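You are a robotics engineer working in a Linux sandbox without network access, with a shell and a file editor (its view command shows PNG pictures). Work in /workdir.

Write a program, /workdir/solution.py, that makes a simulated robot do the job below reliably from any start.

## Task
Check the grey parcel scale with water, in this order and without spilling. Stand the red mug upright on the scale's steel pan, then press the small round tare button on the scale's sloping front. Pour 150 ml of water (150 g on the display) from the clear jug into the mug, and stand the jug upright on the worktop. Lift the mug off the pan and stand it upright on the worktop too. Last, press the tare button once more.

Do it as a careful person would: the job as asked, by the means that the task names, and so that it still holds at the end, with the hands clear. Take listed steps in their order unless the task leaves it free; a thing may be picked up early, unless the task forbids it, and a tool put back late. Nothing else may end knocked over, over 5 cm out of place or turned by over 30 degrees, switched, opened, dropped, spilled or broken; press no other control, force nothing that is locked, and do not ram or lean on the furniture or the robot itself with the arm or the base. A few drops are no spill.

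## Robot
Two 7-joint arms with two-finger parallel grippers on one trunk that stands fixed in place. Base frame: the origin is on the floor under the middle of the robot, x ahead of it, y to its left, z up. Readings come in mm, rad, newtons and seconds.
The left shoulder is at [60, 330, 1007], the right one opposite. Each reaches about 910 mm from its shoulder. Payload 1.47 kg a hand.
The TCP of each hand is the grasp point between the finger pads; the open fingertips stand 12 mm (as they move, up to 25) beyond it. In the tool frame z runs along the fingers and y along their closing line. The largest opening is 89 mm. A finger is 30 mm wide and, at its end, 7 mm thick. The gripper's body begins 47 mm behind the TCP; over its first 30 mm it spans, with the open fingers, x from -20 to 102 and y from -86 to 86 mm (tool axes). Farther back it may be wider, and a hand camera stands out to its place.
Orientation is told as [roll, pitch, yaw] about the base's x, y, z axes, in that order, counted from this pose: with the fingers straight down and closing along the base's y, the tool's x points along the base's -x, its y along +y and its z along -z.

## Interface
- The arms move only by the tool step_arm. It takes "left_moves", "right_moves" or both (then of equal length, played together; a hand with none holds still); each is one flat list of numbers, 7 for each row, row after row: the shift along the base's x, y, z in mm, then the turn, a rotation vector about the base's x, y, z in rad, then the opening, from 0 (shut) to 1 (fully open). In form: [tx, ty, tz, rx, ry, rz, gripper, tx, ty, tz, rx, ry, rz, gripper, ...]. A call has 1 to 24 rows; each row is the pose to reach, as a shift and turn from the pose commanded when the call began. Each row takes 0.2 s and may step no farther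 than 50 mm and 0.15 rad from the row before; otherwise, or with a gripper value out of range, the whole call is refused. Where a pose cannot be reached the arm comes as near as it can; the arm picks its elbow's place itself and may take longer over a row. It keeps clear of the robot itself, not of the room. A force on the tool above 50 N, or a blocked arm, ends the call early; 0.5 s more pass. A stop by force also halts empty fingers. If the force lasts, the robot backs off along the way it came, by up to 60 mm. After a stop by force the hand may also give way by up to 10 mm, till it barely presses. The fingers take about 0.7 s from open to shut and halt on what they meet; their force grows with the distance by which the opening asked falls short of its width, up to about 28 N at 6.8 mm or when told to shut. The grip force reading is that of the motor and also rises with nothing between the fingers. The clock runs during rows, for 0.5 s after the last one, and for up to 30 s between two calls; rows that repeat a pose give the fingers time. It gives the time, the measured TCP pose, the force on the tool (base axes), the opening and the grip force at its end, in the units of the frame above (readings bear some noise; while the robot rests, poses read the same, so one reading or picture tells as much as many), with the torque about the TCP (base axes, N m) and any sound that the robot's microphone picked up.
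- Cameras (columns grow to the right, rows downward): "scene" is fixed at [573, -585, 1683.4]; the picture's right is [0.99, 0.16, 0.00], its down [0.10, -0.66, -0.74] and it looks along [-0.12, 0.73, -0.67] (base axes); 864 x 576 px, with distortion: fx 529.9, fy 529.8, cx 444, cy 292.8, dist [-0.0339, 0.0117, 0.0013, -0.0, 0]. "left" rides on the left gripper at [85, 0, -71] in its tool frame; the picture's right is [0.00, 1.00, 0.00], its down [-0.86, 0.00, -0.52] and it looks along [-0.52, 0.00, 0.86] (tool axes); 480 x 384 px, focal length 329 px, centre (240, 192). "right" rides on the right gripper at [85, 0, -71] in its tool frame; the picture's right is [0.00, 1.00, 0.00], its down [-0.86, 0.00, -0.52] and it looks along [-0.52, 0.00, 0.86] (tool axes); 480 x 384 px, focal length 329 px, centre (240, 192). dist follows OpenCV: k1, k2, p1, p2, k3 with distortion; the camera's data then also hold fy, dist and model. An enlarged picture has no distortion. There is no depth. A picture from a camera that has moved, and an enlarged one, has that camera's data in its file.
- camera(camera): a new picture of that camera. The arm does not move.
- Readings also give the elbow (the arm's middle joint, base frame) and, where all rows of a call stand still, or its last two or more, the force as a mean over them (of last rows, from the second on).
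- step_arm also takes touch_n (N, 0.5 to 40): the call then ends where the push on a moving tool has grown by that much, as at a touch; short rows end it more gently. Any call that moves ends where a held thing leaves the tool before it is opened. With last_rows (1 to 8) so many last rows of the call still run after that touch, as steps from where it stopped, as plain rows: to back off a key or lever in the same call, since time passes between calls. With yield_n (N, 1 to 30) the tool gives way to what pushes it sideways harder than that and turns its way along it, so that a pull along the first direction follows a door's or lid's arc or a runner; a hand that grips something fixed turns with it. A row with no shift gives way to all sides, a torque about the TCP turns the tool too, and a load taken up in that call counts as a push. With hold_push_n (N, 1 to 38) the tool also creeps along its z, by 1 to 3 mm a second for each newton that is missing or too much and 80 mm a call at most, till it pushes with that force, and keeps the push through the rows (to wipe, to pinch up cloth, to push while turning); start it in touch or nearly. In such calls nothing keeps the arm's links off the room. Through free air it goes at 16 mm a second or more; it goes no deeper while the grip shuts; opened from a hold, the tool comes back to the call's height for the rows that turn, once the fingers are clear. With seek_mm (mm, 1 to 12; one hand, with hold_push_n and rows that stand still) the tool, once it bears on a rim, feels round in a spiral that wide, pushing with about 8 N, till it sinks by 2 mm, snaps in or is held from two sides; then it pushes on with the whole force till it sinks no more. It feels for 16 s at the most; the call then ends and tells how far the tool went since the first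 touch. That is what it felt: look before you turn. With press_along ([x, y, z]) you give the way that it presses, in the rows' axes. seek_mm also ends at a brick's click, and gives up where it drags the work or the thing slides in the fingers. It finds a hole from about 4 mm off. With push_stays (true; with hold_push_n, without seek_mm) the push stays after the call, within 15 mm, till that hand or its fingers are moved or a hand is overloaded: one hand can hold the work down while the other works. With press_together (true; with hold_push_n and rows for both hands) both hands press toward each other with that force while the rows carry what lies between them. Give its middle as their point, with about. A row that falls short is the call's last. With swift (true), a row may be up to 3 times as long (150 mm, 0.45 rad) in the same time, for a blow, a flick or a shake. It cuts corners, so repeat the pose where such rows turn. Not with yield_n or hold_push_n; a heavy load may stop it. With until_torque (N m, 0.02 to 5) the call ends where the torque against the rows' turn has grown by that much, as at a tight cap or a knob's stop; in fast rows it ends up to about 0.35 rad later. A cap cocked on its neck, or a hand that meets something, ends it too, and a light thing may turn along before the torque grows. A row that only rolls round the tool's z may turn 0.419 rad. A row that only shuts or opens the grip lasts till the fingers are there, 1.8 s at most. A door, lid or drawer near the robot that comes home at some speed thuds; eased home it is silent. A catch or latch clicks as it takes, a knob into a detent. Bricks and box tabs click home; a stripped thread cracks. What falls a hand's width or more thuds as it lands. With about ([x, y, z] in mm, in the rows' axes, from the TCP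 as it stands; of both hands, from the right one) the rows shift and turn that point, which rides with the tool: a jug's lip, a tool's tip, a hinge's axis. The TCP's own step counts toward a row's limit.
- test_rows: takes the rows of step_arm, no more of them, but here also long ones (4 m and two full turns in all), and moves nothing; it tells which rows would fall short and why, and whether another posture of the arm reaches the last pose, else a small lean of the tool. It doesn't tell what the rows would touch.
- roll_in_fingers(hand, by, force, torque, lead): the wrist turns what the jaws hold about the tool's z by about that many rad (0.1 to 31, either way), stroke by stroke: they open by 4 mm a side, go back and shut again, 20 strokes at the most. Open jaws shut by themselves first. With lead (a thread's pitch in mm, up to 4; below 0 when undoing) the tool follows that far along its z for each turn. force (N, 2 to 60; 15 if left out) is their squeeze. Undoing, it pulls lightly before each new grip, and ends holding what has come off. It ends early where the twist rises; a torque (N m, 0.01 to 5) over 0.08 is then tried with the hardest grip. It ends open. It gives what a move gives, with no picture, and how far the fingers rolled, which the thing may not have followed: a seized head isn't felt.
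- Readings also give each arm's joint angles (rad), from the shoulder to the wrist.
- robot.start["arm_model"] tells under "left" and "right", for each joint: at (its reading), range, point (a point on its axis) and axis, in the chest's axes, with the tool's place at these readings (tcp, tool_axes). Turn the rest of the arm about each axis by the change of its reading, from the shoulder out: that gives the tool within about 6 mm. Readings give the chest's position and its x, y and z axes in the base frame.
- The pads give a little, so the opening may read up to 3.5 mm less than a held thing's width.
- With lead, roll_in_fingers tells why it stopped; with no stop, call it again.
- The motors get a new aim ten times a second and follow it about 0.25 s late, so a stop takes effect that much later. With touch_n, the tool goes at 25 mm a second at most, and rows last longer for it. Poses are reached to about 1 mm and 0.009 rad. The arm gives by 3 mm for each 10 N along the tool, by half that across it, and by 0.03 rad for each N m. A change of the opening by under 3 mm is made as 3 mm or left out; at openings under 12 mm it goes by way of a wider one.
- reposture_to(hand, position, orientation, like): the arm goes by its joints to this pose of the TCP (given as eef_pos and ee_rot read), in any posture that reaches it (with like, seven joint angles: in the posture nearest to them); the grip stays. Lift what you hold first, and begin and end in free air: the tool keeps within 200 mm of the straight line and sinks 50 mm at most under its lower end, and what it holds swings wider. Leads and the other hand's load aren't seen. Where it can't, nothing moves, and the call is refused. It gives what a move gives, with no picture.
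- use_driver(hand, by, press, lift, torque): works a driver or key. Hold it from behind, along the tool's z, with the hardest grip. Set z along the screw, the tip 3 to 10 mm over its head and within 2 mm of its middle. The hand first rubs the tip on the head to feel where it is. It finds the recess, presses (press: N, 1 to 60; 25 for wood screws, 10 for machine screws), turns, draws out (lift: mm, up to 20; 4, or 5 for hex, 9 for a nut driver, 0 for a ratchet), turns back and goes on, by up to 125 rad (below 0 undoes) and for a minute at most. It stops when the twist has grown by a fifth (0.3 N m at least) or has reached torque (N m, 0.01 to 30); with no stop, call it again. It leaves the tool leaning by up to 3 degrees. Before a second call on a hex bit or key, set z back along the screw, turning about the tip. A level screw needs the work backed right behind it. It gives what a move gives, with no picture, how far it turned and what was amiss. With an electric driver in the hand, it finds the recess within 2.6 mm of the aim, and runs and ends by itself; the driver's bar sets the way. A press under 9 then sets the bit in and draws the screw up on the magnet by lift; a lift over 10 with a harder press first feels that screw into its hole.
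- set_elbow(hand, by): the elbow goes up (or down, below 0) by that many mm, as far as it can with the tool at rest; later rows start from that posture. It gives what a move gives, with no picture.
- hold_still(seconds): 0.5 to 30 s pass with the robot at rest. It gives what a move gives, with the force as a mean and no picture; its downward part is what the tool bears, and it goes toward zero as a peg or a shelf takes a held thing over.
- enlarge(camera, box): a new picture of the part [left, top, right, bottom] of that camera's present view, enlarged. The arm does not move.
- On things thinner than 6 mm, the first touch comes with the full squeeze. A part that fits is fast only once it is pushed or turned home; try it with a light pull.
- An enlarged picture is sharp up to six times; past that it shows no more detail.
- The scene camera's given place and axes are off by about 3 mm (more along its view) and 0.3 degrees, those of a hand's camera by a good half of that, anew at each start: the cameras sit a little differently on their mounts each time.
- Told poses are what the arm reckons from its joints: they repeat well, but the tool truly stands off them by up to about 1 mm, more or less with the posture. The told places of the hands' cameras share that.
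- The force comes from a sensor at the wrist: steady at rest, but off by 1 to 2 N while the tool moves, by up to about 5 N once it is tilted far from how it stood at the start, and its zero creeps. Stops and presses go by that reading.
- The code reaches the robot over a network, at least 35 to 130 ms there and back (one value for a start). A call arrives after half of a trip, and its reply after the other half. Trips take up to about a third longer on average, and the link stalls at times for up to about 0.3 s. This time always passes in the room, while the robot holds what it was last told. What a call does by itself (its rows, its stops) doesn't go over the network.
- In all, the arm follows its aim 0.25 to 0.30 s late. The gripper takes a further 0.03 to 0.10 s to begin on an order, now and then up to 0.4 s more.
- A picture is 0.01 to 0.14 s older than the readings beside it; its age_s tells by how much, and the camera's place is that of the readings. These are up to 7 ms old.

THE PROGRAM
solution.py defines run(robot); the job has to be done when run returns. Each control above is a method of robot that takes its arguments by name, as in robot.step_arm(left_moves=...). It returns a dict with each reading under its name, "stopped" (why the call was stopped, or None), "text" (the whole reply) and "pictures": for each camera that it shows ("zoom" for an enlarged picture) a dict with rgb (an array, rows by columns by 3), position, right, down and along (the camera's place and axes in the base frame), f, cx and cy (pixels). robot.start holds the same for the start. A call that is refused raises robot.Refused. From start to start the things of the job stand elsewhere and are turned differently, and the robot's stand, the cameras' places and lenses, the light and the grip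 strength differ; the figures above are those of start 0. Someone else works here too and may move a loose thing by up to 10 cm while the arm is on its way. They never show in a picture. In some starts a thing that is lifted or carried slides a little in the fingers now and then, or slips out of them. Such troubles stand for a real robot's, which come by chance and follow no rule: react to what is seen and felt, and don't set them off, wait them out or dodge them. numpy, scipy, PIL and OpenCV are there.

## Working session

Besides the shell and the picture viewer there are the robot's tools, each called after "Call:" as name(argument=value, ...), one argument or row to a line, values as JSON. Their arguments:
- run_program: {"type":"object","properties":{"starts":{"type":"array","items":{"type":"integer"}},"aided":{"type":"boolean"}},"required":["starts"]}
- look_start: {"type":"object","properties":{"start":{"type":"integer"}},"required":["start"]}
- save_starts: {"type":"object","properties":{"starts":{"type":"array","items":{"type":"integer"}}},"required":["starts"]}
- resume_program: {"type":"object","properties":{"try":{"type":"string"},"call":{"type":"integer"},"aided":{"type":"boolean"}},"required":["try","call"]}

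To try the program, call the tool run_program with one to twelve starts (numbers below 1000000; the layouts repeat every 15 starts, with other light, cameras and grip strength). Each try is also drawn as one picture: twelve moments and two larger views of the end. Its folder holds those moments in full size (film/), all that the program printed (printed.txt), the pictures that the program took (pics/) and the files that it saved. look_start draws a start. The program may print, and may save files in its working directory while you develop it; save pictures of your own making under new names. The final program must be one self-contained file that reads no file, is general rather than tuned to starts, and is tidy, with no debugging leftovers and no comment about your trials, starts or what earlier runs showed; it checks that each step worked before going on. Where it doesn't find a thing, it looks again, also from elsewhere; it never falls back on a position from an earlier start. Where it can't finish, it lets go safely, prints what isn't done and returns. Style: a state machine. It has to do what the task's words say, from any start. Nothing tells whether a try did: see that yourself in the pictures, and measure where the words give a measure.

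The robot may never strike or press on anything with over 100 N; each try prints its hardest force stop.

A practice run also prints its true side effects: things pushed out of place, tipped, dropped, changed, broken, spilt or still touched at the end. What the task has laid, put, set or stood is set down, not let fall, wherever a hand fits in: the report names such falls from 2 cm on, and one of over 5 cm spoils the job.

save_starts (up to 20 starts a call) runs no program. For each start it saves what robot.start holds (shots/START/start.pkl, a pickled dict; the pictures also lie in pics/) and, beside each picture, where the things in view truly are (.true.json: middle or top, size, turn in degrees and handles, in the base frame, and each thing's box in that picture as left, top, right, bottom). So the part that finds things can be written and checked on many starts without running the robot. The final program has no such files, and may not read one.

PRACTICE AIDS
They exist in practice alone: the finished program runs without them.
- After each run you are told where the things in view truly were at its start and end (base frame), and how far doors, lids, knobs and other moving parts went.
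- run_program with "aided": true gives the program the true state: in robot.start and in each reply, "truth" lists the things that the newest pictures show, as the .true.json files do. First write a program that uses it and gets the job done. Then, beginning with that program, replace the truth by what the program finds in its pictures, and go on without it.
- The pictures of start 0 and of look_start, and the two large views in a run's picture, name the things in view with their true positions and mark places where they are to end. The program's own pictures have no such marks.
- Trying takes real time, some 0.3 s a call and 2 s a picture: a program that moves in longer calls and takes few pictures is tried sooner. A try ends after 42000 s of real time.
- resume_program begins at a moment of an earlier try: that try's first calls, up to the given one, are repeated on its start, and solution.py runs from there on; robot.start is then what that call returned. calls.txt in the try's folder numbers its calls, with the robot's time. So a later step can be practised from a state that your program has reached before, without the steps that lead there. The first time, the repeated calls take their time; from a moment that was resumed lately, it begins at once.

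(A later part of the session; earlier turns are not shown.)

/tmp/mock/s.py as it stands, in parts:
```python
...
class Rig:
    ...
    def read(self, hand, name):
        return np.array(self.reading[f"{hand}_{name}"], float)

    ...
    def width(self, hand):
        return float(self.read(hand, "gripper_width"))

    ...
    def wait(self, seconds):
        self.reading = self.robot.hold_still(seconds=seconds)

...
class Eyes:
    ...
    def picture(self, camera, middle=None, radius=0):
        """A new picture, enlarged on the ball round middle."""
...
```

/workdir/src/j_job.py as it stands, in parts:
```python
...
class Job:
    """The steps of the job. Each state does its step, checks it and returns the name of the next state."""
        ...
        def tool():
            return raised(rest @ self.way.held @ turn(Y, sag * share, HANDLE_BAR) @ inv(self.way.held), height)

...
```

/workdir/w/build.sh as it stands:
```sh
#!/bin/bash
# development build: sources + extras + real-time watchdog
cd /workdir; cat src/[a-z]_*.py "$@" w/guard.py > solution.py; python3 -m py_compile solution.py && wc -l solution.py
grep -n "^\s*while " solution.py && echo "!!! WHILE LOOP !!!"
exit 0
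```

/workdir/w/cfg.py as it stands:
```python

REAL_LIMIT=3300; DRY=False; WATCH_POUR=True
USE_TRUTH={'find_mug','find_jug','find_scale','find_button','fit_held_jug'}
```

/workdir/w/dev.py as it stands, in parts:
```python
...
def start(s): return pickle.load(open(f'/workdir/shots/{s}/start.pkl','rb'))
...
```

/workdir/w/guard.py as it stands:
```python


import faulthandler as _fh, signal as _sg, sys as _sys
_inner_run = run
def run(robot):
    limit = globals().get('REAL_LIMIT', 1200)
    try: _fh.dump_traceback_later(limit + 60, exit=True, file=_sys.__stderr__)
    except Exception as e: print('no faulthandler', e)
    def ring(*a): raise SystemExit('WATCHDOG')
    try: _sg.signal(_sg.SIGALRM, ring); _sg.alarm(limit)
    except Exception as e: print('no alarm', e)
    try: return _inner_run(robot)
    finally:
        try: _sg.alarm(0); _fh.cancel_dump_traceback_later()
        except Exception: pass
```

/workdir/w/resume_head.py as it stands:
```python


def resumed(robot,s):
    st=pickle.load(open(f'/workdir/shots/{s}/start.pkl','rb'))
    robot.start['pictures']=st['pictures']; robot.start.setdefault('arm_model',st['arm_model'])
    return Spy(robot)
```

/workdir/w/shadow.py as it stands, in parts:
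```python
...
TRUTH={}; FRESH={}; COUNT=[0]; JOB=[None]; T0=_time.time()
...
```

Call:
run_program(
  starts=[1,2,5,10,11,12],
  aided=true,
)

```text
start 1: the program ran to its end; ended at 274 s after 194 calls; force stops 0; side effects: none; picture: runs/019_start1/film.png
truly, at the start (base frame, mm): mug middle [619.0, 4.0, 957.0], turned 57.0 degrees; parcel scale pan top [699.0, 341.0, 1015.0], turned -45.0 degrees; parcel scale tare button middle [625.0, 183.0, 974.0], slid to -0.0 (shut 0.0, open 2.0); water jug middle [442.0, 13.0, 1015.0], turned 41.0 degrees
truly, at the end (base frame, mm): mug middle [618.0, 3.0, 957.0], turned 55.0 degrees; parcel scale pan top [699.0, 341.0, 1015.0], turned -45.0 degrees; parcel scale tare button middle [625.0, 183.0, 974.0], slid to -0.0 (shut 0.0, open 2.0); water jug middle [442.0, 18.0, 1015.0], turned 38.0 degrees
truly, parts that move: parcel scale tare button slides from 0 (shut) to 2 (open) mm: -0 at the start, -0 to 1.7 on the way, -0 at the end
399]   v31 display scene 0 tilt 76.67  Fz -11.1
[ 141.3| 439]   v32 display scene 0 tilt 77.90  Fz -11.2
[ 142.2| 482]    true tilt 78.8 lip off (jug heading axes) [ 8.7 -0.3 21.3] water 354
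[ 142.2| 489]   v33 display scene 15 tilt 78.90  Fz -11.0
[ 143.2| 532]   v34 display scene 30 tilt 80.22  Fz -11.1
[ 144.1| 573]   v35 display scene 50 tilt 81.16  Fz -10.6
[ 145.0| 615]   v36 display scene 70 tilt 82.27  Fz -10.6
[ 145.9| 659]    true tilt 83.0 lip off (jug heading axes) [ 9.3 -0.3 21. ] water 354
[ 145.9| 667]   v37 display scene 90 tilt 82.95  Fz -10.3
[ 147.0| 710]   v38 display scene 110 tilt 83.25  Fz -9.9
[ 147.9| 754]   v39 display scene 125 tilt 83.68  Fz -9.8
[ 148.8| 799]   v40 display scene 135 tilt 83.80  Fz -9.9
[ 149.7| 846]    true tilt 83.5 lip off (jug heading axes) [ 9.1 -0.2 21.5] water 354
[ 149.7| 853]   v41 display scene 145 tilt 83.80  Fz -9.9
[ 152.5| 946]   v42 display scene 150 tilt 69.72  Fz -9.8
[ 154.2| 968]   v43 display scene 150 tilt 55.60  Fz -9.8
150 g poured
[ 154.2| 968] == stand_jug
[ 191.8|1052]    lower -2.0 over rest, F [2.  0.8 0.5] cpu 0
[ 191.8|1052]    release F [2.  0.8 0.5] unladen -0.9 dz -2.0
[ 199.1|1066]   v44 find_jug ['scene'] [423.1   3.2 910. ] 38 0.0s
[ 199.1|1066] == take_mug
[ 199.1|1067]   v45 find_mug ['scene'] [ 671.5  310.7 1014.7] -229 0.0s
[ 214.9|1100]    begin left cost 2.3 open 89 pitch 72 heading -133 q [ 0.8  0.2 -1.   1.3  0.2  1.4 -0.1] cpu 10
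[ 215.9|1102]   v46 find_mug ['left'] [ 671.5  310.7 1014.7] -229 0.0s
[ 218.8|1107]   v47 find_mug ['left'] [ 671.5  310.7 1014.7] -229 0.0s
[ 221.6|1112]   v48 find_mug ['left'] [ 671.5  310.7 1014.7] -229 0.0s
[ 226.1|1122]    pick_up weight 4.8 width 78.0 cpu 0
[ 226.1|1122] == stand_mug
[ 247.9|1165]    lower -2.0 over rest, F [-0.5  0.   0.3] cpu 0
[ 247.9|1165]    release F [-0.5  0.   0.3] unladen -0.5 dz -106.7
[ 254.6|1175]   v49 find_mug ['left'] [607.1 -12.6 909.7] 55 0.0s
[ 254.6|1175] == tare
[ 254.6|1176]   v50 find_scale ['scene'] [ 699.  341. 1015.] -45 0.0s
[ 259.3|1183]    begin left cost 1.9 open 0 pitch 73 heading 0 q [ 1.   0.3 -0.7  1.5 -0.1  1.3 -0.9] cpu 1
[ 259.3|1184]   v51 find_button ['left'] [625. 182. 976.] 0.0s
[ 263.2|1194]   stop: stopped in row 13 (left hand): touch
[ 263.2|1194]    heard: click
[ 268.8|1200]   v52 display scene 0 
[ 268.8|1200] == clear
[ 273.9|1208]   v53 find_jug ['scene'] [423.1   3.2 910. ] 38 0.0s
[ 273.9|1209]   v54 find_mug ['scene'] [607.1 -12.6 909.7] 55 0.0s
The scale is checked.

start 2: the program ran to its end; ended at 292 s after 225 calls; force stops 0; side effects: none; picture: runs/019_start2/film.png
truly, at the start (base frame, mm): mug middle [667.0, -90.0, 957.0], turned -95.0 degrees; parcel scale pan top [750.0, 290.0, 1015.0], turned -45.0 degrees; parcel scale tare button middle [676.0, 132.0, 974.0], slid to -0.0 (shut 0.0, open 2.0); water jug middle [484.0, 95.0, 1015.0], turned -162.0 degrees; short worktop top [750.0, 85.0, 910.0], turned 45.0 degrees
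truly, at the end (base frame, mm): mug middle [693.0, -72.0, 957.0], turned -29.0 degrees; parcel scale pan top [750.0, 290.0, 1015.0], turned -45.0 degrees; parcel scale tare button middle [676.0, 132.0, 974.0], slid to -0.0 (shut 0.0, open 2.0); water jug middle [483.0, 95.0, 1015.0], turned -161.0 degrees; short worktop top [750.0, 85.0, 910.0], turned 45.0 degrees
truly, parts that move: parcel scale tare button slides from 0 (shut) to 2 (open) mm: -0 at the start, -0 to 1.2 on the way, -0 at the end
3.12  Fz -11.1
[ 152.8| 864]   v42 display right 140 tilt 83.25  Fz -11.1
[ 154.3| 928]    true tilt 69.8 lip off (jug heading axes) [10.7 -2.8 20.6] water 354
[ 155.6| 956]   v43 display right 140 tilt 69.16  Fz -10.7
[ 157.5|1004]   v44 display right 140 tilt 80.96  Fz -10.6
[ 158.4|1030]   v45 display right 140 tilt 81.39  Fz -10.3
[ 159.4|1054]   v46 display right 140 tilt 81.69  Fz -10.8
[ 160.3|1080]    true tilt 82.0 lip off (jug heading axes) [ 8.5 -2.3 22.7] water 354
[ 160.3|1085]   v47 display right 140 tilt 82.11  Fz -11.0
[ 161.4|1111]   v48 display right 145 tilt 82.55  Fz -10.7
[ 162.3|1139]   v49 display right 145 tilt 82.84  Fz -10.6
[ 163.4|1171]   v50 display right 150 tilt 83.25  Fz -10.7
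[ 165.1|1215]    true tilt 69.3 lip off (jug heading axes) [ 9.3 -2.6 21.2] water 354
[ 166.3|1240]   v51 display right 155 tilt 69.20  Fz -10.5
[ 168.2|1262]   v52 display right 155 tilt 55.47  Fz -10.7
155 g poured
[ 168.2|1262] == stand_jug
[ 198.7|1327]    lower -8.0 over rest, F [-2.   0.3  3.7] cpu 0
[ 198.7|1327]    release F [-2.   0.3  3.7] unladen -0.0 dz -8.0
[ 215.9|1353]    look_from left cpu 1
[ 215.9|1354]   v53 find_jug ['left'] [505.7 102.8 910. ] -161 0.0s
[ 215.9|1354] == take_mug
[ 215.9|1355]   v54 find_mug ['scene'] [ 723.7  266.  1014.7] -92 0.0s
[ 227.8|1379]    begin left cost 2.6 open 89 pitch 45 heading 41 q [-0.5  0.2  0.4  1.5  0.7  1.1 -1.3] cpu 9
[ 228.9|1382]   v55 find_mug ['left'] [ 723.7  266.  1014.7] -92 0.0s
[ 231.8|1386]   v56 find_mug ['left'] [ 723.7  266.  1014.7] -92 0.0s
[ 234.7|1391]   v57 find_mug ['scene'] [ 723.7  266.  1014.7] -92 0.0s
[ 239.3|1400]    pick_up weight 4.6 width 79.2 cpu 0
[ 239.3|1400] == stand_mug
[ 260.4|1437]    lower -4.0 over rest, F [-0.3  1.7  3.6] cpu 0
[ 260.4|1437]    release F [-0.3  1.7  3.6] unladen 0.1 dz -108.7
[ 267.2|1445]   v58 find_mug ['left'] [676.4 -62.8 909.7] -29 0.0s
[ 267.2|1445] == tare
[ 267.2|1446]   v59 find_scale ['scene'] [ 750.  290. 1015.] -45 0.0s
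[ 271.5|1451]    begin left cost 3.7 open 0 pitch 48 heading 0 q [ 0.7  0.6 -0.   1.  -0.7  1.6  1. ] cpu 0
[ 271.5|1452]   v60 find_button ['left'] [676. 131. 976.] 0.0s
[ 275.4|1461]   stop: stopped in row 15 (left hand): touch
[ 275.4|1461]    heard: click
[ 286.5|1470]    look_from left cpu 0
[ 286.5|1471]   v61 display left 0 
[ 286.5|1471] == clear
[ 291.6|1477]   v62 find_jug ['scene'] [505.7 102.8 910. ] -161 0.0s
[ 291.6|1478]   v63 find_mug ['scene'] [676.4 -62.8 909.7] -29 0.0s
The scale is checked.

start 5: the program ran to its end; ended at 252 s after 209 calls; force stops 0; side effects: none; picture: runs/019_start5/film.png
truly, at the start (base frame, mm): mug middle [583.0, -47.0, 957.0], turned 14.0 degrees; parcel scale pan top [872.0, 158.0, 1015.0], turned -90.0 degrees; parcel scale tare button middle [708.0, 98.0, 974.0], slid to -0.0 (shut 0.0, open 2.0); water jug middle [560.0, 205.0, 1015.0], turned 113.0 degrees; short worktop top [740.0, -20.0, 910.0], turned 0.0 degrees
truly, at the end (base frame, mm): mug middle [583.0, -52.0, 957.0], turned -1.0 degrees; parcel scale pan top [872.0, 158.0, 1015.0], turned -90.0 degrees; parcel scale tare button middle [708.0, 98.0, 974.0], slid to -0.0 (shut 0.0, open 2.0); water jug middle [557.0, 205.0, 1015.0], turned 111.0 degrees; short worktop top [740.0, -20.0, 910.0], turned 0.0 degrees
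truly, parts that move: parcel scale tare button slides from 0 (shut) to 2 (open) mm: -0 at the start, -0 to 1.9 on the way, -0 at the end
lt 80.9 lip off (jug heading axes) [ 7.2 -1.  20.7] water 374
[ 127.6| 742]   v37 display scene 125 tilt 81.30  Fz -11.5
[ 128.7| 786]   v38 display scene 135 tilt 81.30  Fz -11.4
[ 131.6| 903]   v39 display scene 140 tilt 67.34  Fz -11.1
[ 133.3| 956]   v40 display scene 140 tilt 78.93  Fz -11.3
[ 134.2| 985]    true tilt 78.8 lip off (jug heading axes) [ 6.8 -0.2 22.3] water 374
[ 134.2| 991]   v41 display scene 140 tilt 79.69  Fz -11.8
[ 135.2|1019]   v42 display scene 140 tilt 80.04  Fz -11.7
[ 136.1|1046]   v43 display scene 140 tilt 80.04  Fz -11.5
[ 137.0|1075]   v44 display scene 140 tilt 80.37  Fz -11.7
[ 137.9|1106]    true tilt 80.0 lip off (jug heading axes) [ 6.8 -1.1 21.5] water 374
[ 137.9|1111]   v45 display scene 145 tilt 80.78  Fz -11.4
[ 139.0|1141]   v46 display scene 145 tilt 81.33  Fz -11.3
[ 139.9|1173]   v47 display scene 150 tilt 81.66  Fz -11.4
[ 143.2|1259]   v48 display scene 155 tilt 67.66  Fz -11.0
[ 145.1|1264]   v49 display scene 155 tilt 55.59  Fz -10.9
155 g poured
[ 145.1|1264] == stand_jug
[ 173.8|1325]    lower -8.0 over rest, F [-1.5  2.3  1.7] cpu 0
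[ 173.8|1325]    release F [-1.5  2.3  1.7] unladen 0.1 dz -8.0
[ 180.6|1336]   v50 find_jug ['scene'] [565.6 182.6 910. ] -249 0.0s
[ 180.6|1336] == take_mug
[ 180.6|1337]   v51 find_mug ['scene'] [ 831.5  157.6 1014.7] 23 0.0s
[ 190.1|1353]    begin left cost 1.7 open 89 pitch 45 heading -36 q [ 0.2  0.3  0.   1.4  0.   0.6 -0. ] cpu 5
[ 191.2|1355]   v52 find_mug ['left'] [ 831.5  157.6 1014.7] 23 0.0s
[ 194.0|1359]   v53 find_mug ['left'] [ 831.5  157.6 1014.7] 23 0.0s
[ 196.9|1365]   v54 find_mug ['scene'] [ 831.5  157.6 1014.7] 23 0.0s
[ 201.3|1373]    pick_up weight 4.9 width 79.2 cpu 0
[ 201.3|1373] == stand_mug
[ 223.8|1414]    lower -4.0 over rest, F [-1.8  2.   3.7] cpu 0
[ 223.8|1414]    release F [-1.8  2.   3.7] unladen -0.2 dz -108.7
[ 230.9|1424]   v55 find_mug ['left'] [564.  -51.7 909.7] -1 0.0s
[ 230.9|1424] == tare
[ 230.9|1425]   v56 find_scale ['scene'] [ 872.  158. 1015.] -90 0.0s
[ 235.8|1432]    begin left cost 3.8 open 0 pitch 51 heading 0 q [ 0.6  0.5  0.   1.3 -0.7  1.3  0.4] cpu 1
[ 235.8|1433]   v57 find_button ['left'] [708.  98. 976.] 0.0s
[ 239.7|1443]   stop: stopped in row 13 (left hand): touch
[ 239.7|1443]    heard: click
[ 245.2|1447]   v58 display scene 0 
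[ 245.2|1447] == clear
[ 251.4|1456]   v59 find_jug ['scene'] [565.6 182.6 910. ] -249 0.0s
[ 251.4|1457]   v60 find_mug ['scene'] [564.  -51.7 909.7] -1 0.0s
The scale is checked.

start 10: the program ran to its end; ended at 286 s after 229 calls; force stops 0; side effects: none; picture: runs/019_start10/film.png
truly, at the start (base frame, mm): mug middle [602.0, -80.0, 957.0], turned -99.0 degrees; parcel scale pan top [684.0, 285.0, 1015.0], turned -45.0 degrees; parcel scale tare button middle [611.0, 127.0, 974.0], slid to -0.0 (shut 0.0, open 2.0); water jug middle [388.0, 18.0, 1015.0], turned 102.0 degrees; short worktop top [679.0, 85.0, 910.0], turned 45.0 degrees
truly, at the end (base frame, mm): mug middle [610.0, -79.0, 957.0], turned -76.0 degrees; parcel scale pan top [684.0, 285.0, 1015.0], turned -45.0 degrees; parcel scale tare button middle [611.0, 127.0, 974.0], slid to -0.0 (shut 0.0, open 2.0); water jug middle [376.0, 7.0, 1015.0], turned 98.0 degrees; short worktop top [679.0, 85.0, 910.0], turned 45.0 degrees
truly, parts that move: parcel scale tare button slides from 0 (shut) to 2 (open) mm: -0 at the start, -0 to 1.4 on the way, -0 at the end
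6.4|1036]    true tilt 81.2 lip off (jug heading axes) [  7.  -12.4  23.4] water 394
[ 146.4|1040]   v45 display scene 140 tilt 81.76  Fz -9.8
[ 147.4|1067]   v46 display scene 145 tilt 81.76  Fz -9.9
[ 148.4|1095]   v47 display scene 145 tilt 82.16  Fz -10.0
[ 149.3|1123]   v48 display scene 150 tilt 82.46  Fz -10.0
[ 151.0|1172]    true tilt 67.9 lip off (jug heading axes) [  8.2 -12.8  23.4] water 394
[ 152.1|1198]   v49 display scene 155 tilt 68.72  Fz -9.8
[ 153.8|1231]   v50 display scene 155 tilt 55.40  Fz -9.9
155 g poured
[ 153.8|1231] == stand_jug
[ 185.2|1312]    lower -8.0 over rest, F [-0.8 -1.2  3.3] cpu 0
[ 185.2|1312]    release F [-0.8 -1.2  3.3] unladen -1.6 dz -8.0
[ 186.2|1316]   stop: stopped in row 1 (left hand): touch
[ 187.7|1318]   stop: stopped in row 1 (left hand): touch
[ 189.3|1321]   stop: stopped in row 1 (left hand): touch
[ 191.0|1324]   stop: stopped in row 1 (left hand): touch
[ 192.7|1327]   stop: stopped in row 1 (left hand): touch
[ 194.3|1330]   stop: stopped in row 1 (left hand): touch
[ 197.9|1335]   v51 find_jug ['scene'] [379.3 -16.8 910. ] -262 0.0s
[ 197.9|1335] == take_mug
[ 197.9|1337]   v52 find_mug ['scene'] [ 656.9  257.3 1014.7] -26 0.0s
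[ 197.9|1373]   reposture left off by 2.85
[ 215.3|1379]   reposture left off by 0.01
[ 222.7|1384]    begin left cost 1.4 open 89 pitch 60 heading 19 q [ 0.1 -0.1 -0.   1.8  0.   1.   0. ] cpu 11
[ 223.8|1386]   v53 find_mug ['left'] [ 656.9  257.3 1014.7] -26 0.0s
[ 226.6|1390]   v54 find_mug ['left'] [ 656.9  257.3 1014.7] -26 0.0s
[ 229.4|1395]   v55 find_mug ['left'] [ 656.9  257.3 1014.7] -26 0.0s
[ 234.1|1402]    pick_up weight 4.7 width 78.7 cpu 0
[ 234.1|1402] == stand_mug
[ 256.2|1443]    lower -4.0 over rest, F [2.6 0.4 2.6] cpu 0
[ 256.2|1443]    release F [2.6 0.4 2.6] unladen -0.5 dz -108.7
[ 263.2|1451]   v56 find_mug ['left'] [605.4 -60.6 909.7] -76 0.0s
[ 263.2|1451] == tare
[ 263.2|1451]   v57 find_scale ['scene'] [ 684.  285. 1015.] -45 0.0s
[ 270.1|1460]    begin left cost 0.4 open 0 pitch 59 heading 0 q [ 0.6  0.2  0.1  1.6 -0.6  1.3  2.1] cpu 1
[ 270.1|1461]   v58 find_button ['left'] [610. 126. 976.] 0.0s
[ 274.0|1470]   stop: stopped in row 14 (left hand): touch
[ 274.0|1470]    heard: click
[ 279.7|1474]   v59 display scene 0 
[ 279.7|1474] == clear
[ 279.7|1476]   reposture left off by 0.03
[ 285.8|1482]   v60 find_jug ['scene'] [379.3 -16.8 910. ] -262 0.0s
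[ 285.8|1482]   v61 find_mug ['scene'] [605.4 -60.6 909.7] -76 0.0s
The scale is checked.

start 11: the program ran to its end; ended at 126 s after 72 calls; force stops 0; side effects: red mug tipped; picture: runs/019_start11/film.png
truly, at the start (base frame, mm): mug middle [398.0, -80.0, 957.0], turned 0.0 degrees; parcel scale pan top [715.0, 108.0, 1015.0], turned -90.0 degrees; parcel scale tare button middle [551.0, 48.0, 974.0], slid to -0.0 (shut 0.0, open 2.0); water jug middle [333.0, 139.0, 1015.0], turned -148.0 degrees; short worktop top [590.0, -70.0, 910.0], turned 0.0 degrees; parcel scale middle [695.0, 108.0, 1120.0], turned -90.0 degrees
truly, at the end (base frame, mm): mug middle [345.0, -195.0, 941.0], turned -53.0 degrees; parcel scale pan top [715.0, 108.0, 1015.0], turned -90.0 degrees; parcel scale tare button middle [551.0, 48.0, 974.0], slid to -0.0 (shut 0.0, open 2.0); water jug middle [333.0, 139.0, 1015.0], turned -148.0 degrees
truly, parts that move: parcel scale tare button slides from 0 (shut) to 2 (open) mm: -0 at the start, -0 to -0 on the way, -0 at the end
 row's line, as far along as the tool got
[  70.2| 106] == take_mug
[  70.2| 106]   v15 find_mug ['left'] [ 324.4 -180.2  893.7] -56 0.0s
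[  76.0| 119]    begin left cost 0.9 open 89 pitch 60 heading 8 q [ 0.6 -0.2  0.5  2.2 -0.1  0.7  0.4] cpu 5
[  77.1| 121]   v16 find_mug ['left'] [ 324.4 -180.2  893.7] -56 0.0s
[  80.0| 126]   v17 find_mug ['left'] [ 324.4 -180.2  893.7] -56 0.0s
[  80.0| 129]   stop: stopped in row 5 (left hand): touch
taking the mug: the left arm stopped: stopped in row 5 (left hand): the force on the tool changed by as much as was asked; the commanded pose now lies on the row's line, as far along as the tool got
[  84.3| 133] == take_mug
[  84.3| 134]   v18 find_mug ['left'] [ 326.1 -181.4  893.7] -55 0.0s
[  89.8| 146]    begin left cost 0.9 open 89 pitch 60 heading 8 q [ 0.6 -0.2  0.5  2.2 -0.1  0.7  0.4] cpu 5
[  90.9| 148]   v19 find_mug ['left'] [ 326.1 -181.4  893.7] -55 0.0s
[  93.8| 153]   v20 find_mug ['left'] [ 326.1 -181.4  893.7] -55 0.0s
[  93.8| 156]   stop: stopped in row 7 (left hand): touch
taking the mug: the left arm stopped: stopped in row 7 (left hand): the force on the tool changed by as much as was asked; the commanded pose now lies on the row's line, as far along as the tool got
[  98.5| 161] == take_mug
[  98.5| 161]   v21 find_mug ['left'] [ 323.6 -177.8  893.7] -53 0.0s
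[ 103.7| 173]    begin left cost 0.9 open 89 pitch 60 heading 5 q [ 0.6 -0.2  0.5  2.2 -0.1  0.7  0.4] cpu 4
[ 104.9| 176]   v22 find_mug ['left'] [ 323.6 -177.8  893.7] -53 0.0s
[ 107.8| 180]   v23 find_mug ['left'] [ 323.6 -177.8  893.7] -53 0.0s
[ 107.8| 184]   stop: stopped in row 6 (left hand): touch
taking the mug: the left arm stopped: stopped in row 6 (left hand): the force on the tool changed by as much as was asked; the commanded pose now lies on the row's line, as far along as the tool got
[ 112.4| 188] == take_mug
[ 112.4| 189]   v24 find_mug ['left'] [ 328.6 -178.8  893.7] -53 0.0s
[ 117.8| 200]    begin left cost 0.9 open 89 pitch 60 heading 6 q [ 0.6 -0.2  0.5  2.2 -0.1  0.7  0.4] cpu 4
[ 118.9| 203]   v25 find_mug ['left'] [ 328.6 -178.8  893.7] -53 0.0s
[ 121.8| 208]   v26 find_mug ['left'] [ 328.6 -178.8  893.7] -53 0.0s
[ 121.8| 212]   stop: stopped in row 6 (left hand): touch
taking the mug: the left arm stopped: stopped in row 6 (left hand): the force on the tool changed by as much as was asked; the commanded pose now lies on the row's line, as far along as the tool got
Not done: taking the mug, and the steps after it.

start 12: the program ran to its end; ended at 299 s after 234 calls; force stops 0; side effects: none; picture: runs/019_start12/film.png
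truly, at the start (base frame, mm): mug middle [609.0, -90.0, 957.0], turned 109.0 degrees; parcel scale pan top [730.0, 239.0, 1015.0], turned -45.0 degrees; parcel scale tare button middle [657.0, 81.0, 974.0], slid to -0.0 (shut 0.0, open 2.0); water jug middle [412.0, 97.0, 1015.0], turned -132.0 degrees
truly, at the end (base frame, mm): mug middle [601.0, -97.0, 957.0], turned 140.0 degrees; parcel scale pan top [730.0, 239.0, 1015.0], turned -45.0 degrees; parcel scale tare button middle [657.0, 81.0, 974.0], slid to -0.0 (shut 0.0, open 2.0); water jug middle [413.0, 94.0, 1015.0], turned -117.0 degrees
truly, parts that move: parcel scale tare button slides from 0 (shut) to 2 (open) mm: -0 at the start, -0 to 1.1 on the way, -0 at the end
3
[ 155.4|1399]   v53 display scene 145 tilt 83.86  Fz -8.9
[ 156.5|1426]   v54 display scene 150 tilt 84.18  Fz -8.9
[ 159.5|1492]   v55 display scene 150 tilt 70.21  Fz -8.8
[ 162.5|1499]   v56 display scene 155 tilt 55.03  Fz -8.7
155 g poured
[ 162.5|1499] == stand_jug
[ 189.6|1551]    lower -2.0 over rest, F [-2.3  0.8  4.2] cpu 0
[ 189.6|1551]    release F [-2.3  0.8  4.2] unladen -1.9 dz -2.0
standing the jug on the worktop: the left arm stopped: out of reach
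getting the hand clear: the left arm stopped: out of reach
[ 199.9|1584] == take_mug
[ 199.9|1586]   v57 find_mug ['scene'] [ 701.5  209.5 1014.7] -240 0.0s
[ 199.9|1612]   reposture left off by 0.16
[ 211.8|1616]   reposture left off by 0.02
[ 218.8|1621]    begin left cost 1.8 open 89 pitch 45 heading -131 q [ 0.5 -0.2 -0.3  2.  -0.1  0.5  0.1] cpu 10
[ 219.9|1623]   v58 find_mug ['left'] [ 701.5  209.5 1014.7] -240 0.0s
[ 222.8|1627]   v59 find_mug ['left'] [ 701.5  209.5 1014.7] -240 0.0s
[ 222.8|1630]   stop: stopped in row 5 (left hand): touch
taking the mug: the left arm stopped: stopped in row 5 (left hand): the force on the tool changed by as much as was asked; the commanded pose now lies on the row's line, as far along as the tool got
[ 227.1|1635] == take_mug
[ 227.1|1635]   v60 find_mug ['left'] [ 700.8  209.7 1014.7] -239 0.0s
[ 237.2|1657]    begin left cost 1.1 open 89 pitch 45 heading -132 q [ 0.5 -0.2 -0.3  2.  -0.1  0.5  0.1] cpu 9
[ 238.3|1659]   v61 find_mug ['left'] [ 700.8  209.7 1014.7] -239 0.0s
[ 241.2|1663]   v62 find_mug ['left'] [ 700.8  209.7 1014.7] -239 0.0s
[ 244.1|1669]   v63 find_mug ['scene'] [ 700.8  209.7 1014.7] -239 0.0s
[ 248.9|1677]    pick_up weight 4.7 width 78.4 cpu 0
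[ 248.9|1677] == stand_mug
[ 272.1|1714]    lower -2.0 over rest, F [1.4 1.1 3.5] cpu 0
[ 272.1|1714]    release F [1.4 1.1 3.5] unladen -1.2 dz -106.7
[ 278.9|1722]   v64 find_mug ['left'] [ 615.6 -109.2  909.7] -220 0.0s
[ 278.9|1722] == tare
[ 278.9|1723]   v65 find_scale ['scene'] [ 730.  239. 1015.] -45 0.0s
[ 283.3|1728]    begin left cost 0.4 open 0 pitch 59 heading 0 q [ 0.9  0.5 -0.3  1.2 -0.4  1.4  1.5] cpu 0
[ 283.3|1729]   v66 find_button ['left'] [656.  80. 976.] 0.0s
[ 287.2|1737]   stop: stopped in row 14 (left hand): touch
[ 287.2|1737]    heard: click
[ 293.2|1740]   v67 display scene 0 
[ 293.2|1740] == clear
[ 298.8|1748]   v68 find_jug ['scene'] [423.9 115.4 910. ] -117 0.0s
[ 298.8|1748]   v69 find_mug ['scene'] [ 615.6 -109.2  909.7] -220 0.0s
The scale is checked.
```

```bash
cd /workdir; for s in 1 2 5 10 12; do echo "--- $s"; awk '/== aim/{p=1} /== stand_jug/{p=0} p' runs/019_start$s/printed.txt | sed 's/ (jug heading axes)//; s/|.....//' | awk '/display/{printf "%s(%s,%s) ", ($1=="["?$2:$1), $(NF-4), $(NF-2); next} /true tilt/{t=t" | "$0; next} {print} END{print ""; print t}' | sed 's/\[ *[0-9.]*\] *true tilt//g; s/lip off//g; s/water [0-9]*//g' | cut -c1-900; done; echo; head -36 runs/019_start11/printed.txt | cut -c1-140
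```

```text
--- 1
[ 118.0 == aim
[ 129.3   v21 find_mug ['scene'] [ 671.5  310.7 1014.7] -229 0.0s
[ 131.6   v22 fit_held_jug ['scene'] [ 472.6  372.3 1104.4] -197 tilt 51.0 in hand [-0.7 -5.  -0.2] bar [ 0.8 -0.6  0. ] 0.0s
131.6(0,51.01) [ 134.1   v24 fit_held_jug ['scene'] [ 459.3  374.4 1093.9] -197 tilt 61.0 in hand [-0.7 -4.6 -0.5] bar [ 0.5 -0.2  0. ] 0.0s
[ 134.1 == pour
134.1(0,61.00) 135.8(0,70.15) 136.7(0,71.65) 137.6(0,73.19) 138.5(0,74.21) 139.5(0,75.40) 140.4(0,76.67) 141.3(0,77.90) 142.2(15,78.90) 143.2(30,80.22) 144.1(50,81.16) 145.0(70,82.27) 145.9(90,82.95) 147.0(110,83.25) 147.9(125,83.68) 148.8(135,83.80) 149.7(145,83.80) 152.5(150,69.72) 154.2(150,55.60) 150 g poured

 | [ 138.5    true tilt 73.9  [ 8.8  1.9 21.3]  | [ 142.2    true tilt 78.8  [ 8.7 -0.3 21.3]  | [ 145.9    true tilt 83.0  [ 9.3 -0.3 21. ]  | [ 149.7    true tilt 83.5  [ 9.1 -0.2 21.5] 
--- 2
[ 121.7 == aim
[ 124.8   v23 find_mug ['scene'] [ 723.7  266.  1014.7] -92 0.0s
[ 127.3   v24 fit_held_jug ['scene'] [ 560.6  135.1 1104.6] -142 tilt 51.2 in hand [-1.8 -5.4 -0.4] bar [1.4 1.3 0.6] 0.0s
[ 133.1    look_from right cpu 1
133.1(0,51.71) [ 136.0   v26 fit_held_jug ['right', 'scene'] [ 554.8  127.2 1093.4] -140 tilt 59.8 in hand [-1.1 -4.3 -0.4] bar [1.1 0.5 0.1] 0.0s
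[ 136.0 == pour
136.0(0,59.82) 137.8(0,70.32) 139.0(0,71.68) 139.9(0,72.69) 141.0(0,74.06) 142.1(0,75.07) 143.0(0,76.42) 144.0(0,77.43) 144.9(15,78.69) 146.0(30,79.99) 147.0(45,80.82) 148.7(85,82.03) 149.7(105,82.83) 150.9(120,82.83) 151.8(130,83.12) 152.8(140,83.25) 155.6(140,69.16) 157.5(140,80.96) 158.4(140,81.39) 159.4(140,81.69) 160.3(140,82.11) 161.4(145,82.55) 162.3(145,82.84) 163.4(150,83.25) 166.3(155,69.20) 168.2(155,55.47) 155 g poured

 | [ 141.0    true tilt 74.0  [ 9.1 -1.9 23.1]  | [ 144.9    true tilt 78.9  [ 8.5  1.7 22.2]  | [ 149.7    true tilt 82.8  [ 8.9  0.5 21.7]  | [ 154.3    true tilt 69.8  [10.7 -2.8 20.6]  | [ 160.3    true tilt 82.0  [ 8.5 -2.3 22.7]  | [ 165.1    true tilt 69.3  [ 9.3 -2.6 21.2] 
--- 5
[ 104.6 == aim
[ 109.4   v21 find_mug ['scene'] [ 831.5  157.6 1014.7] 23 0.0s
[ 111.8   v22 fit_held_jug ['scene'] [ 768.7  356.1 1103.8] -253 tilt 50.9 in hand [-0.2 -4.9  0. ] bar [ 1.  -0.3  0.1] 0.0s
111.8(0,50.89) [ 114.2   v24 fit_held_jug ['scene'] [ 763.5  368.4 1094. ] -253 tilt 61.1 in hand [-0.3 -5.2 -0.1] bar [ 0.8 -0.3  0.2] 0.0s
[ 114.2 == pour
114.2(0,61.10) 115.6(0,69.66) 116.5(0,70.97) 117.4(0,72.17) 118.5(0,73.65) 119.5(0,74.69) 120.4(0,75.76) 121.3(10,77.05) 123.0(45,78.58) 124.0(55,79.44) 125.7(90,80.21) 126.7(105,81.08) 127.6(125,81.30) 128.7(135,81.30) 131.6(140,67.34) 133.3(140,78.93) 134.2(140,79.69) 135.2(140,80.04) 136.1(140,80.04) 137.0(140,80.37) 137.9(145,80.78) 139.0(145,81.33) 139.9(150,81.66) 143.2(155,67.66) 145.1(155,55.59) 155 g poured

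 | [ 118.5    true tilt 73.0  [ 7.2 -0.1 22.2]  | [ 123.0    true tilt 78.0  [ 8.7  1.3 20.5]  | [ 127.6    true tilt 80.9  [ 7.2 -1.  20.7]  | [ 134.2    true tilt 78.8  [ 6.8 -0.2 22.3]  | [ 137.9    true tilt 80.0  [ 6.8 -1.1 21.5] 
--- 10
[ 114.3 == aim
[ 119.5   v21 find_mug ['scene'] [ 656.9  257.3 1014.7] -26 0.0s
[ 121.8   v22 fit_held_jug ['scene'] [ 524.   411.8 1103.8] -232 tilt 49.1 in hand [ 2.1 -3.  -2.7] bar [ 1.3 -0.8 -0.8] 0.0s
121.8(0,49.10) [ 124.3   v24 fit_held_jug ['scene'] [ 523.   431.2 1094.4] -233 tilt 59.8 in hand [ 1.  -2.5 -2.6] bar [ 1.8  0.  -0.9] 0.0s
[ 124.3 == pour
124.3(0,59.82) 125.9(0,68.90) 126.8(0,70.26) 127.7(0,71.46) 128.7(0,72.77) 129.7(0,73.89) 130.6(0,75.16) 131.5(0,76.13) 132.4(15,77.66) 133.6(30,78.83) 134.5(45,79.68) 135.4(60,80.65) 136.3(85,81.75) 137.4(105,82.34) 138.3(125,82.55) 139.3(135,82.55) 141.9(140,68.57) 143.7(140,80.56) 144.6(140,81.15) 145.5(140,81.36) 146.4(140,81.76) 147.4(145,81.76) 148.4(145,82.16) 149.3(150,82.46) 152.1(155,68.72) 153.8(155,55.40) 155 g poured

 | [ 128.7    true tilt 73.0  [ 7.8  0.8 22.2]  | [ 132.4    true tilt 77.7  [ 7.9 -0.3 21.9]  | [ 136.3    true tilt 81.0  [  6.8 -11.   23.8]  | [ 140.8    true tilt 68.9  [ 10.3 -12.4  21.2]  | [ 146.4    true tilt 81.2  [  7.  -12.4  23.4]  | [ 151.0    true tilt 67.9  [  8.2 -12.8  23.4] 
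--- 12
[ 112.4 == aim
[ 116.6   v21 find_mug ['scene'] [ 701.5  209.5 1014.7] -240 0.0s
[ 119.0   v22 fit_held_jug ['scene'] [ 614.3   18.1 1105.3] -120 tilt 51.0 in hand [-3.  -5.2 -3.8] bar [ 1.8  5.5 -1. ] 0.0s
119.0(0,50.97) [ 121.6   v24 fit_held_jug ['scene'] [ 605.1   12.3 1092.6] -116 tilt 60.0 in hand [-3.1 -4.5 -3.8] bar [ 1.6  5.6 -1.9] 0.0s
[ 121.6 == pour
121.6(0,59.96) 123.5(0,70.47) 124.5(0,71.76) 125.5(0,72.83) 126.5(0,74.05) 127.6(0,75.15) 129.4(20,76.52) 130.3(30,77.67) 131.5(55,78.84) 133.4(90,79.89) 134.4(105,80.49) 135.3(120,80.88) 136.3(135,80.99) 139.4(135,67.05) 141.2(135,78.65) 142.1(135,79.14) 143.1(135,79.63) 144.2(135,80.15) 145.2(135,80.38) 146.1(135,80.75) 147.1(135,81.25) 148.2(135,81.42) 149.2(135,81.86) 150.3(135,82.25) 151.3(135,82.40) 152.5(140,82.95) 153.5(140,83.37) 154.5(140,83.32) 155.4(145,83.86) 156.5(150,84.18) 159.5(150,70.21) 162.5(155,55.03) 155 g poured

 | [ 126.5    true tilt 74.0  [ 8.4  2.  21.5]  | [ 131.5    true tilt 78.8  [ 8.   1.9 23.4]  | [ 136.3    true tilt 80.7  [ 7.6 -2.  23.1]  | [ 143.1    true tilt 76.9  [ 3.9  9.1 27.3]  | [ 147.1    true tilt 77.8  [ 2.9 10.9 27.8]  | [ 151.3    true tilt 79.0  [ 1.6  9.  27.6]  | [ 155.4    true tilt 80.8  [ 3.1 10.9 27. ] 

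[   0.0|   0] == survey
[   7.4|   9]   v1 find_mug ['scene'] [379.  -80.  909.7] 0 0.0s
[   7.4|  10]   v2 find_scale ['scene'] [ 715.  108. 1015.] -90 0.0s
[   7.4|  11]   v3 find_jug ['scene'] [353.4 151.7 910. ] -148 0.0s
[   7.4|  12]   v4 find_mug ['scene'] [379.  -80.  909.7] 0 0.0s
[  11.3|  16]    look_from right cpu 0
[  11.3|  16]   v5 find_mug ['right'] [379.  -80.  909.7] 0 0.0s
[  11.3|  17]   v6 find_scale ['scene'] [ 715.  108. 1015.] -90 0.0s
[  18.6|  24]    look_from left cpu 1
[  18.6|  24]   v7 find_jug ['left'] [353.4 151.7 910. ] -148 0.0s
[  18.6|  24] == take_mug
[  18.6|  25]   v8 find_mug ['scene'] [379.  -80.  909.7] 0 0.0s
[  30.0|  44]    begin left cost 1.5 open 89 pitch 60 heading -7 q [ 0.4 -0.3  0.7  2.1 -0.3  1.   1.1] cpu 5
[  31.1|  45]   v9 find_mug ['left'] [379.  -80.  909.7] 0 0.0s
[  34.0|  48]   v10 find_mug ['left'] [379.  -80.  909.7] 0 0.0s
[  36.8|  51]   v11 find_mug ['left'] [379.  -80.  909.7] 0 0.0s
[  41.6|  57]    pick_up weight 3.1 width 78.8 cpu 0
[  41.6|  57] == stand_mug
[  41.6|  59]   stop: stopped in row 7 (left hand): the held thing left the tool; the commanded pose is now the 
standing the mug in its place: the left arm stopped: stopped in row 7 (left hand): the held thing left the tool; the commanded pose is now t
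[  48.6|  67]    lower 36.0 over rest, F [0.4 0.2 0.6] cpu 0
[  48.6|  67]    release F [0.4 0.2 0.6] unladen -0.5 dz 36.0
[  54.8|  76] == take_mug
[  54.8|  77]   v12 find_mug ['left'] [ 322.7 -180.1  893.7] -57 0.0s
[  61.8|  92]    begin left cost 1.0 open 89 pitch 60 heading 9 q [ 0.6 -0.2  0.5  2.2 -0.1  0.7  0.4] cpu 5
[  62.9|  94]   v13 find_mug ['left'] [ 322.7 -180.1  893.7] -57 0.0s
[  65.8|  98]   v14 find_mug ['left'] [ 322.7 -180.1  893.7] -57 0.0s
[  65.8| 102]   stop: stopped in row 6 (left hand): touch
taking the mug: the left arm stopped: stopped in row 6 (left hand): the force on the tool changed by as much as was asked; the commanded pos
[  70.2| 106] == take_mug
[  70.2| 106]   v15 find_mug ['left'] [ 324.4 -180.2  893.7] -56 0.0s
[  76.0| 119]    begin left cost 0.9 open 89 pitch 60 heading 8 q [ 0.6 -0.2  0.5  2.2 -0.1  0.7  0.4] cpu 5
[  77.1| 121]   v16 find_mug ['left'] [ 324.4 -180.2  893.7] -56 0.0s
[  80.0| 126]   v17 find_mug ['left'] [ 324.4 -180.2  893.7] -56 0.0s
[  80.0| 129]   stop: stopped in row 5 (left hand): touch
taking the mug: the left arm stopped: stopped in row 5 (left hand): the force on the tool changed by as much as was asked; the commanded pos
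```

View /workdir/runs/019_start11/film.png

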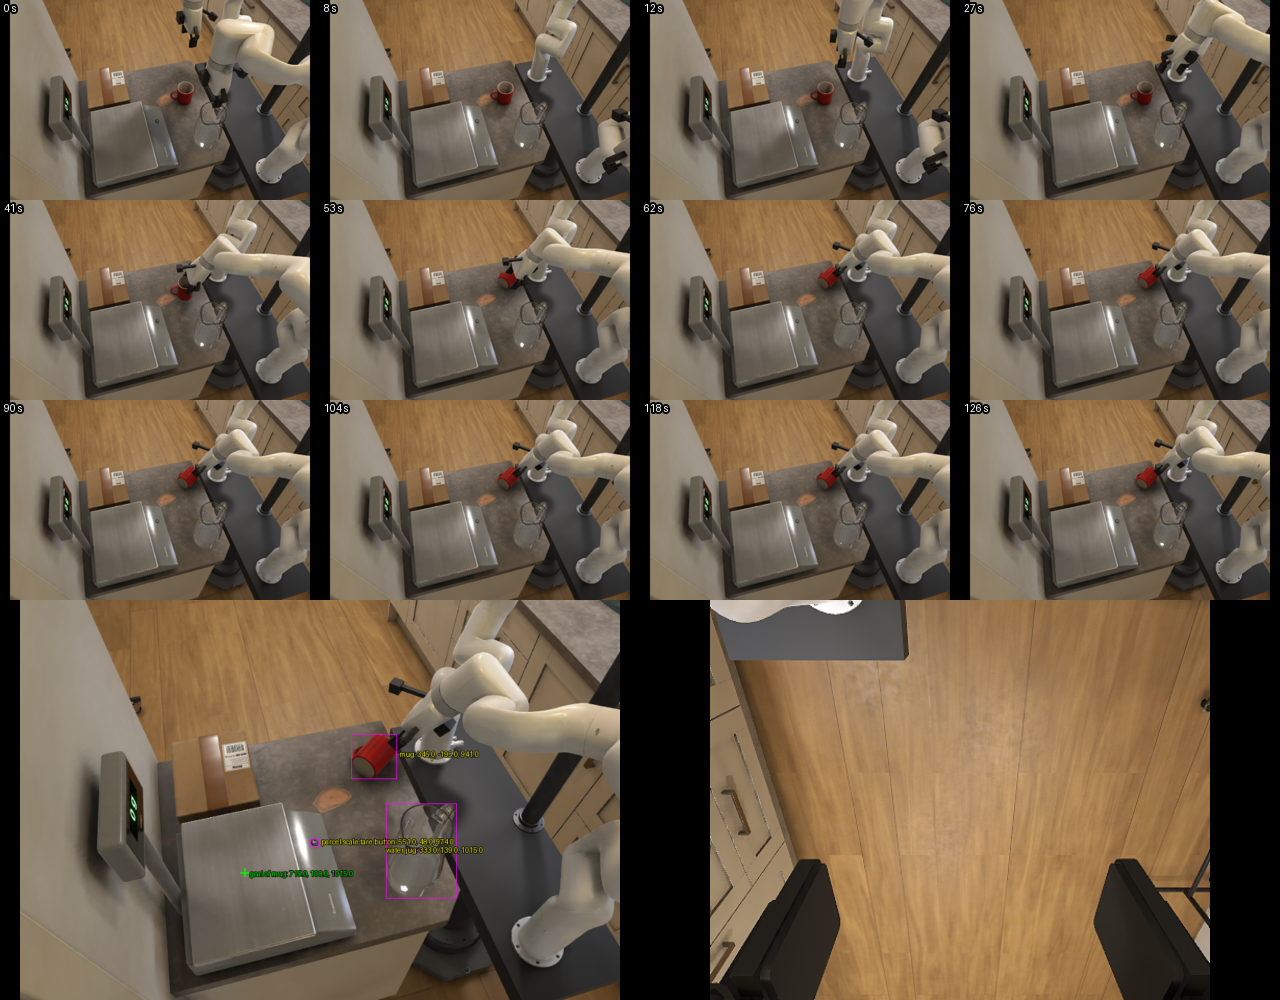

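```bash
cd /workdir; sed -n 22,42p runs/019_start11/calls.txt | tr '\n' ';'; cat > w/e7.py <<'EOF'


def run(robot):
    sp=resumed(robot,11); job=Job(sp); JOB[0]=job; rig=job.rig; h='left'
    print(robot.start['text'][:900])
    for k in range(4):
        v=job.eyes.picture('scene',rig.tool(h)[:3,3],200); cv2.imwrite(f'x_{k}.png',v.rgb[:,:,::-1])
        print(k,rig.reading['time'],rig.tool(h)[:3,3],rig.width(h),rig.read(h,'finger_force'),rig.read(h,'contact_force'),TRUTH.get('mug'))
        if k==0: cv2.imwrite(f'x_hand.png',job.eyes.picture(h).rgb[:,:,::-1])
        rig.wait(0.5)
EOF
w/build.sh w/cfg.py w/shadow.py w/resume_head.py w/e7.py
```

```text
22 38.7 s step_arm;23 40.6 s step_arm;24 41.6 s hold_still;25 43.4 s step_arm;26 45.9 s step_arm;27 46.7 s step_arm;28 47.8 s hold_still;29 48.6 s step_arm;30 50.1 s step_arm;31 52.9 s step_arm;32 54.8 s step_arm;33 54.9 s camera;34 61.8 s step_arm;35 62.9 s hold_still;36 63.0 s camera;37 65.8 s step_arm;38 65.9 s camera;39 67.8 s step_arm;40 70.2 s step_arm;41 70.3 s camera;42 76.0 s step_arm;1567 solution.py
```

Call:
resume_program(
  try="019_start11",
  call=25,
  aided=true,
)

```text
start 11: the program ran to its end; ended at 48 s after 9 calls; force stops 0; side effects: red mug tipped; red mug was dropped, not set down; picture: runs/020_start11/film.png
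truly, at the start (base frame, mm): mug middle [398.0, -80.0, 957.0], turned 0.0 degrees; parcel scale pan top [715.0, 108.0, 1015.0], turned -90.0 degrees; parcel scale tare button middle [551.0, 48.0, 974.0], slid to -0.0 (shut 0.0, open 2.0); water jug middle [333.0, 139.0, 1015.0], turned -148.0 degrees; short worktop top [590.0, -70.0, 910.0], turned 0.0 degrees; parcel scale middle [695.0, 108.0, 1120.0], turned -90.0 degrees
truly, at the end (base frame, mm): mug middle [333.0, -196.0, 941.0], turned -57.0 degrees; parcel scale pan top [715.0, 108.0, 1015.0], turned -90.0 degrees; parcel scale tare button middle [551.0, 48.0, 974.0], slid to -0.0 (shut 0.0, open 2.0); water jug middle [333.0, 139.0, 1015.0], turned -148.0 degrees; short worktop top [590.0, -70.0, 910.0], turned 0.0 degrees; parcel scale middle [695.0, 108.0, 1120.0], turned -90.0 degrees; parcel middle [745.0, -200.0, 955.0], turned -90.0 degrees
truly, parts that move: parcel scale tare button slides from 0 (shut) to 2 (open) mm: -0 at the start, -0 to -0 on the way, -0 at the end
time: 43.4
left_eef_pos: [378.8, -79.3, 1122.7]
left_ee_rot: [0.001, 0.527, 3.012]
left_contact_force: [0.6, 0.2, 0.2]
left_wrist_torque: [-0.03, 0.08, -0.02]
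left_gripper_width: 19.1
left_finger_force: 3.6
left_joint angles: [0.379, -0.161, 0.635, 1.887, -0.351, 1.068, 1.016]
left_elbow: [43.9, 302.9, 1302.9]
right_eef_pos: [259.7, -450.3, 1296.7]
right_ee_rot: [0.0, -0.002, -1.571]
right_contact_force: [0.2, 0.1, 0.1]
right_wrist_torque: [-0.02, 0.04, 0.0]
right_gripper_width: 88.9
right_finger_force: 0.0
right_joint angles: [0.592, -0.623, -0.457, 1.44, -0.339, 2.248, -1.574]
right_elbow: [-37.0, -423.1, 1272.0]
left joints allow a turn about the tool's z of: [4.014, -2.094]
chest position: [-0.1, -0.2, 1006.9]
chest axes: [[1.0, 0.0, 0.0], [0.0, 1.0, 0.0], [0.0, 0.0, 1.0]]
stopped in row 7 (left hand): the held thing left the tool; the commanded pose is now the measured one
0 43.4 [ 378.8  -79.3 1122.7] 19.1 3.6 [0.6 0.2 0.2] {'name': 'mug', 'centre': [301.0, -145.0, 962.0], 'size': [116.0, 78.0, 95.0], 'yaw': -58.0, 'tilt': 89, 'foot_top_z': [892.0, 1031.0], 'handles': [[314.0, -181.0, 999.0]]}
1 44.7 [ 378.7  -79.3 1122.5] 0.0 22.7 [ 0.5  0.5 -0.1] {'name': 'mug', 'centre': [333.0, -196.0, 941.0], 'size': [116.0, 78.0, 95.0], 'yaw': -57.0, 'tilt': 89, 'foot_top_z': [879.0, 1002.0], 'handles': [[353.0, -241.0, 917.0]]}
2 45.9 [ 378.7  -79.3 1122.5] 0.0 23.1 [0.2 0.4 0.5] {'name': 'mug', 'centre': [333.0, -196.0, 941.0], 'size': [116.0, 78.0, 95.0], 'yaw': -57.0, 'tilt': 89, 'foot_top_z': [879.0, 1002.0], 'handles': [[353.0, -241.0, 917.0]]}
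3 47.1 [ 378.7  -79.3 1122.5] 0.0 21.7 [0.7 0.4 0.2] {'name': 'mug', 'centre': [333.0, -196.0, 941.0], 'size': [116.0, 78.0, 95.0], 'yaw': -57.0, 'tilt': 89, 'foot_top_z': [879.0, 1002.0], 'handles': [[353.0, -241.0, 917.0]]}
```

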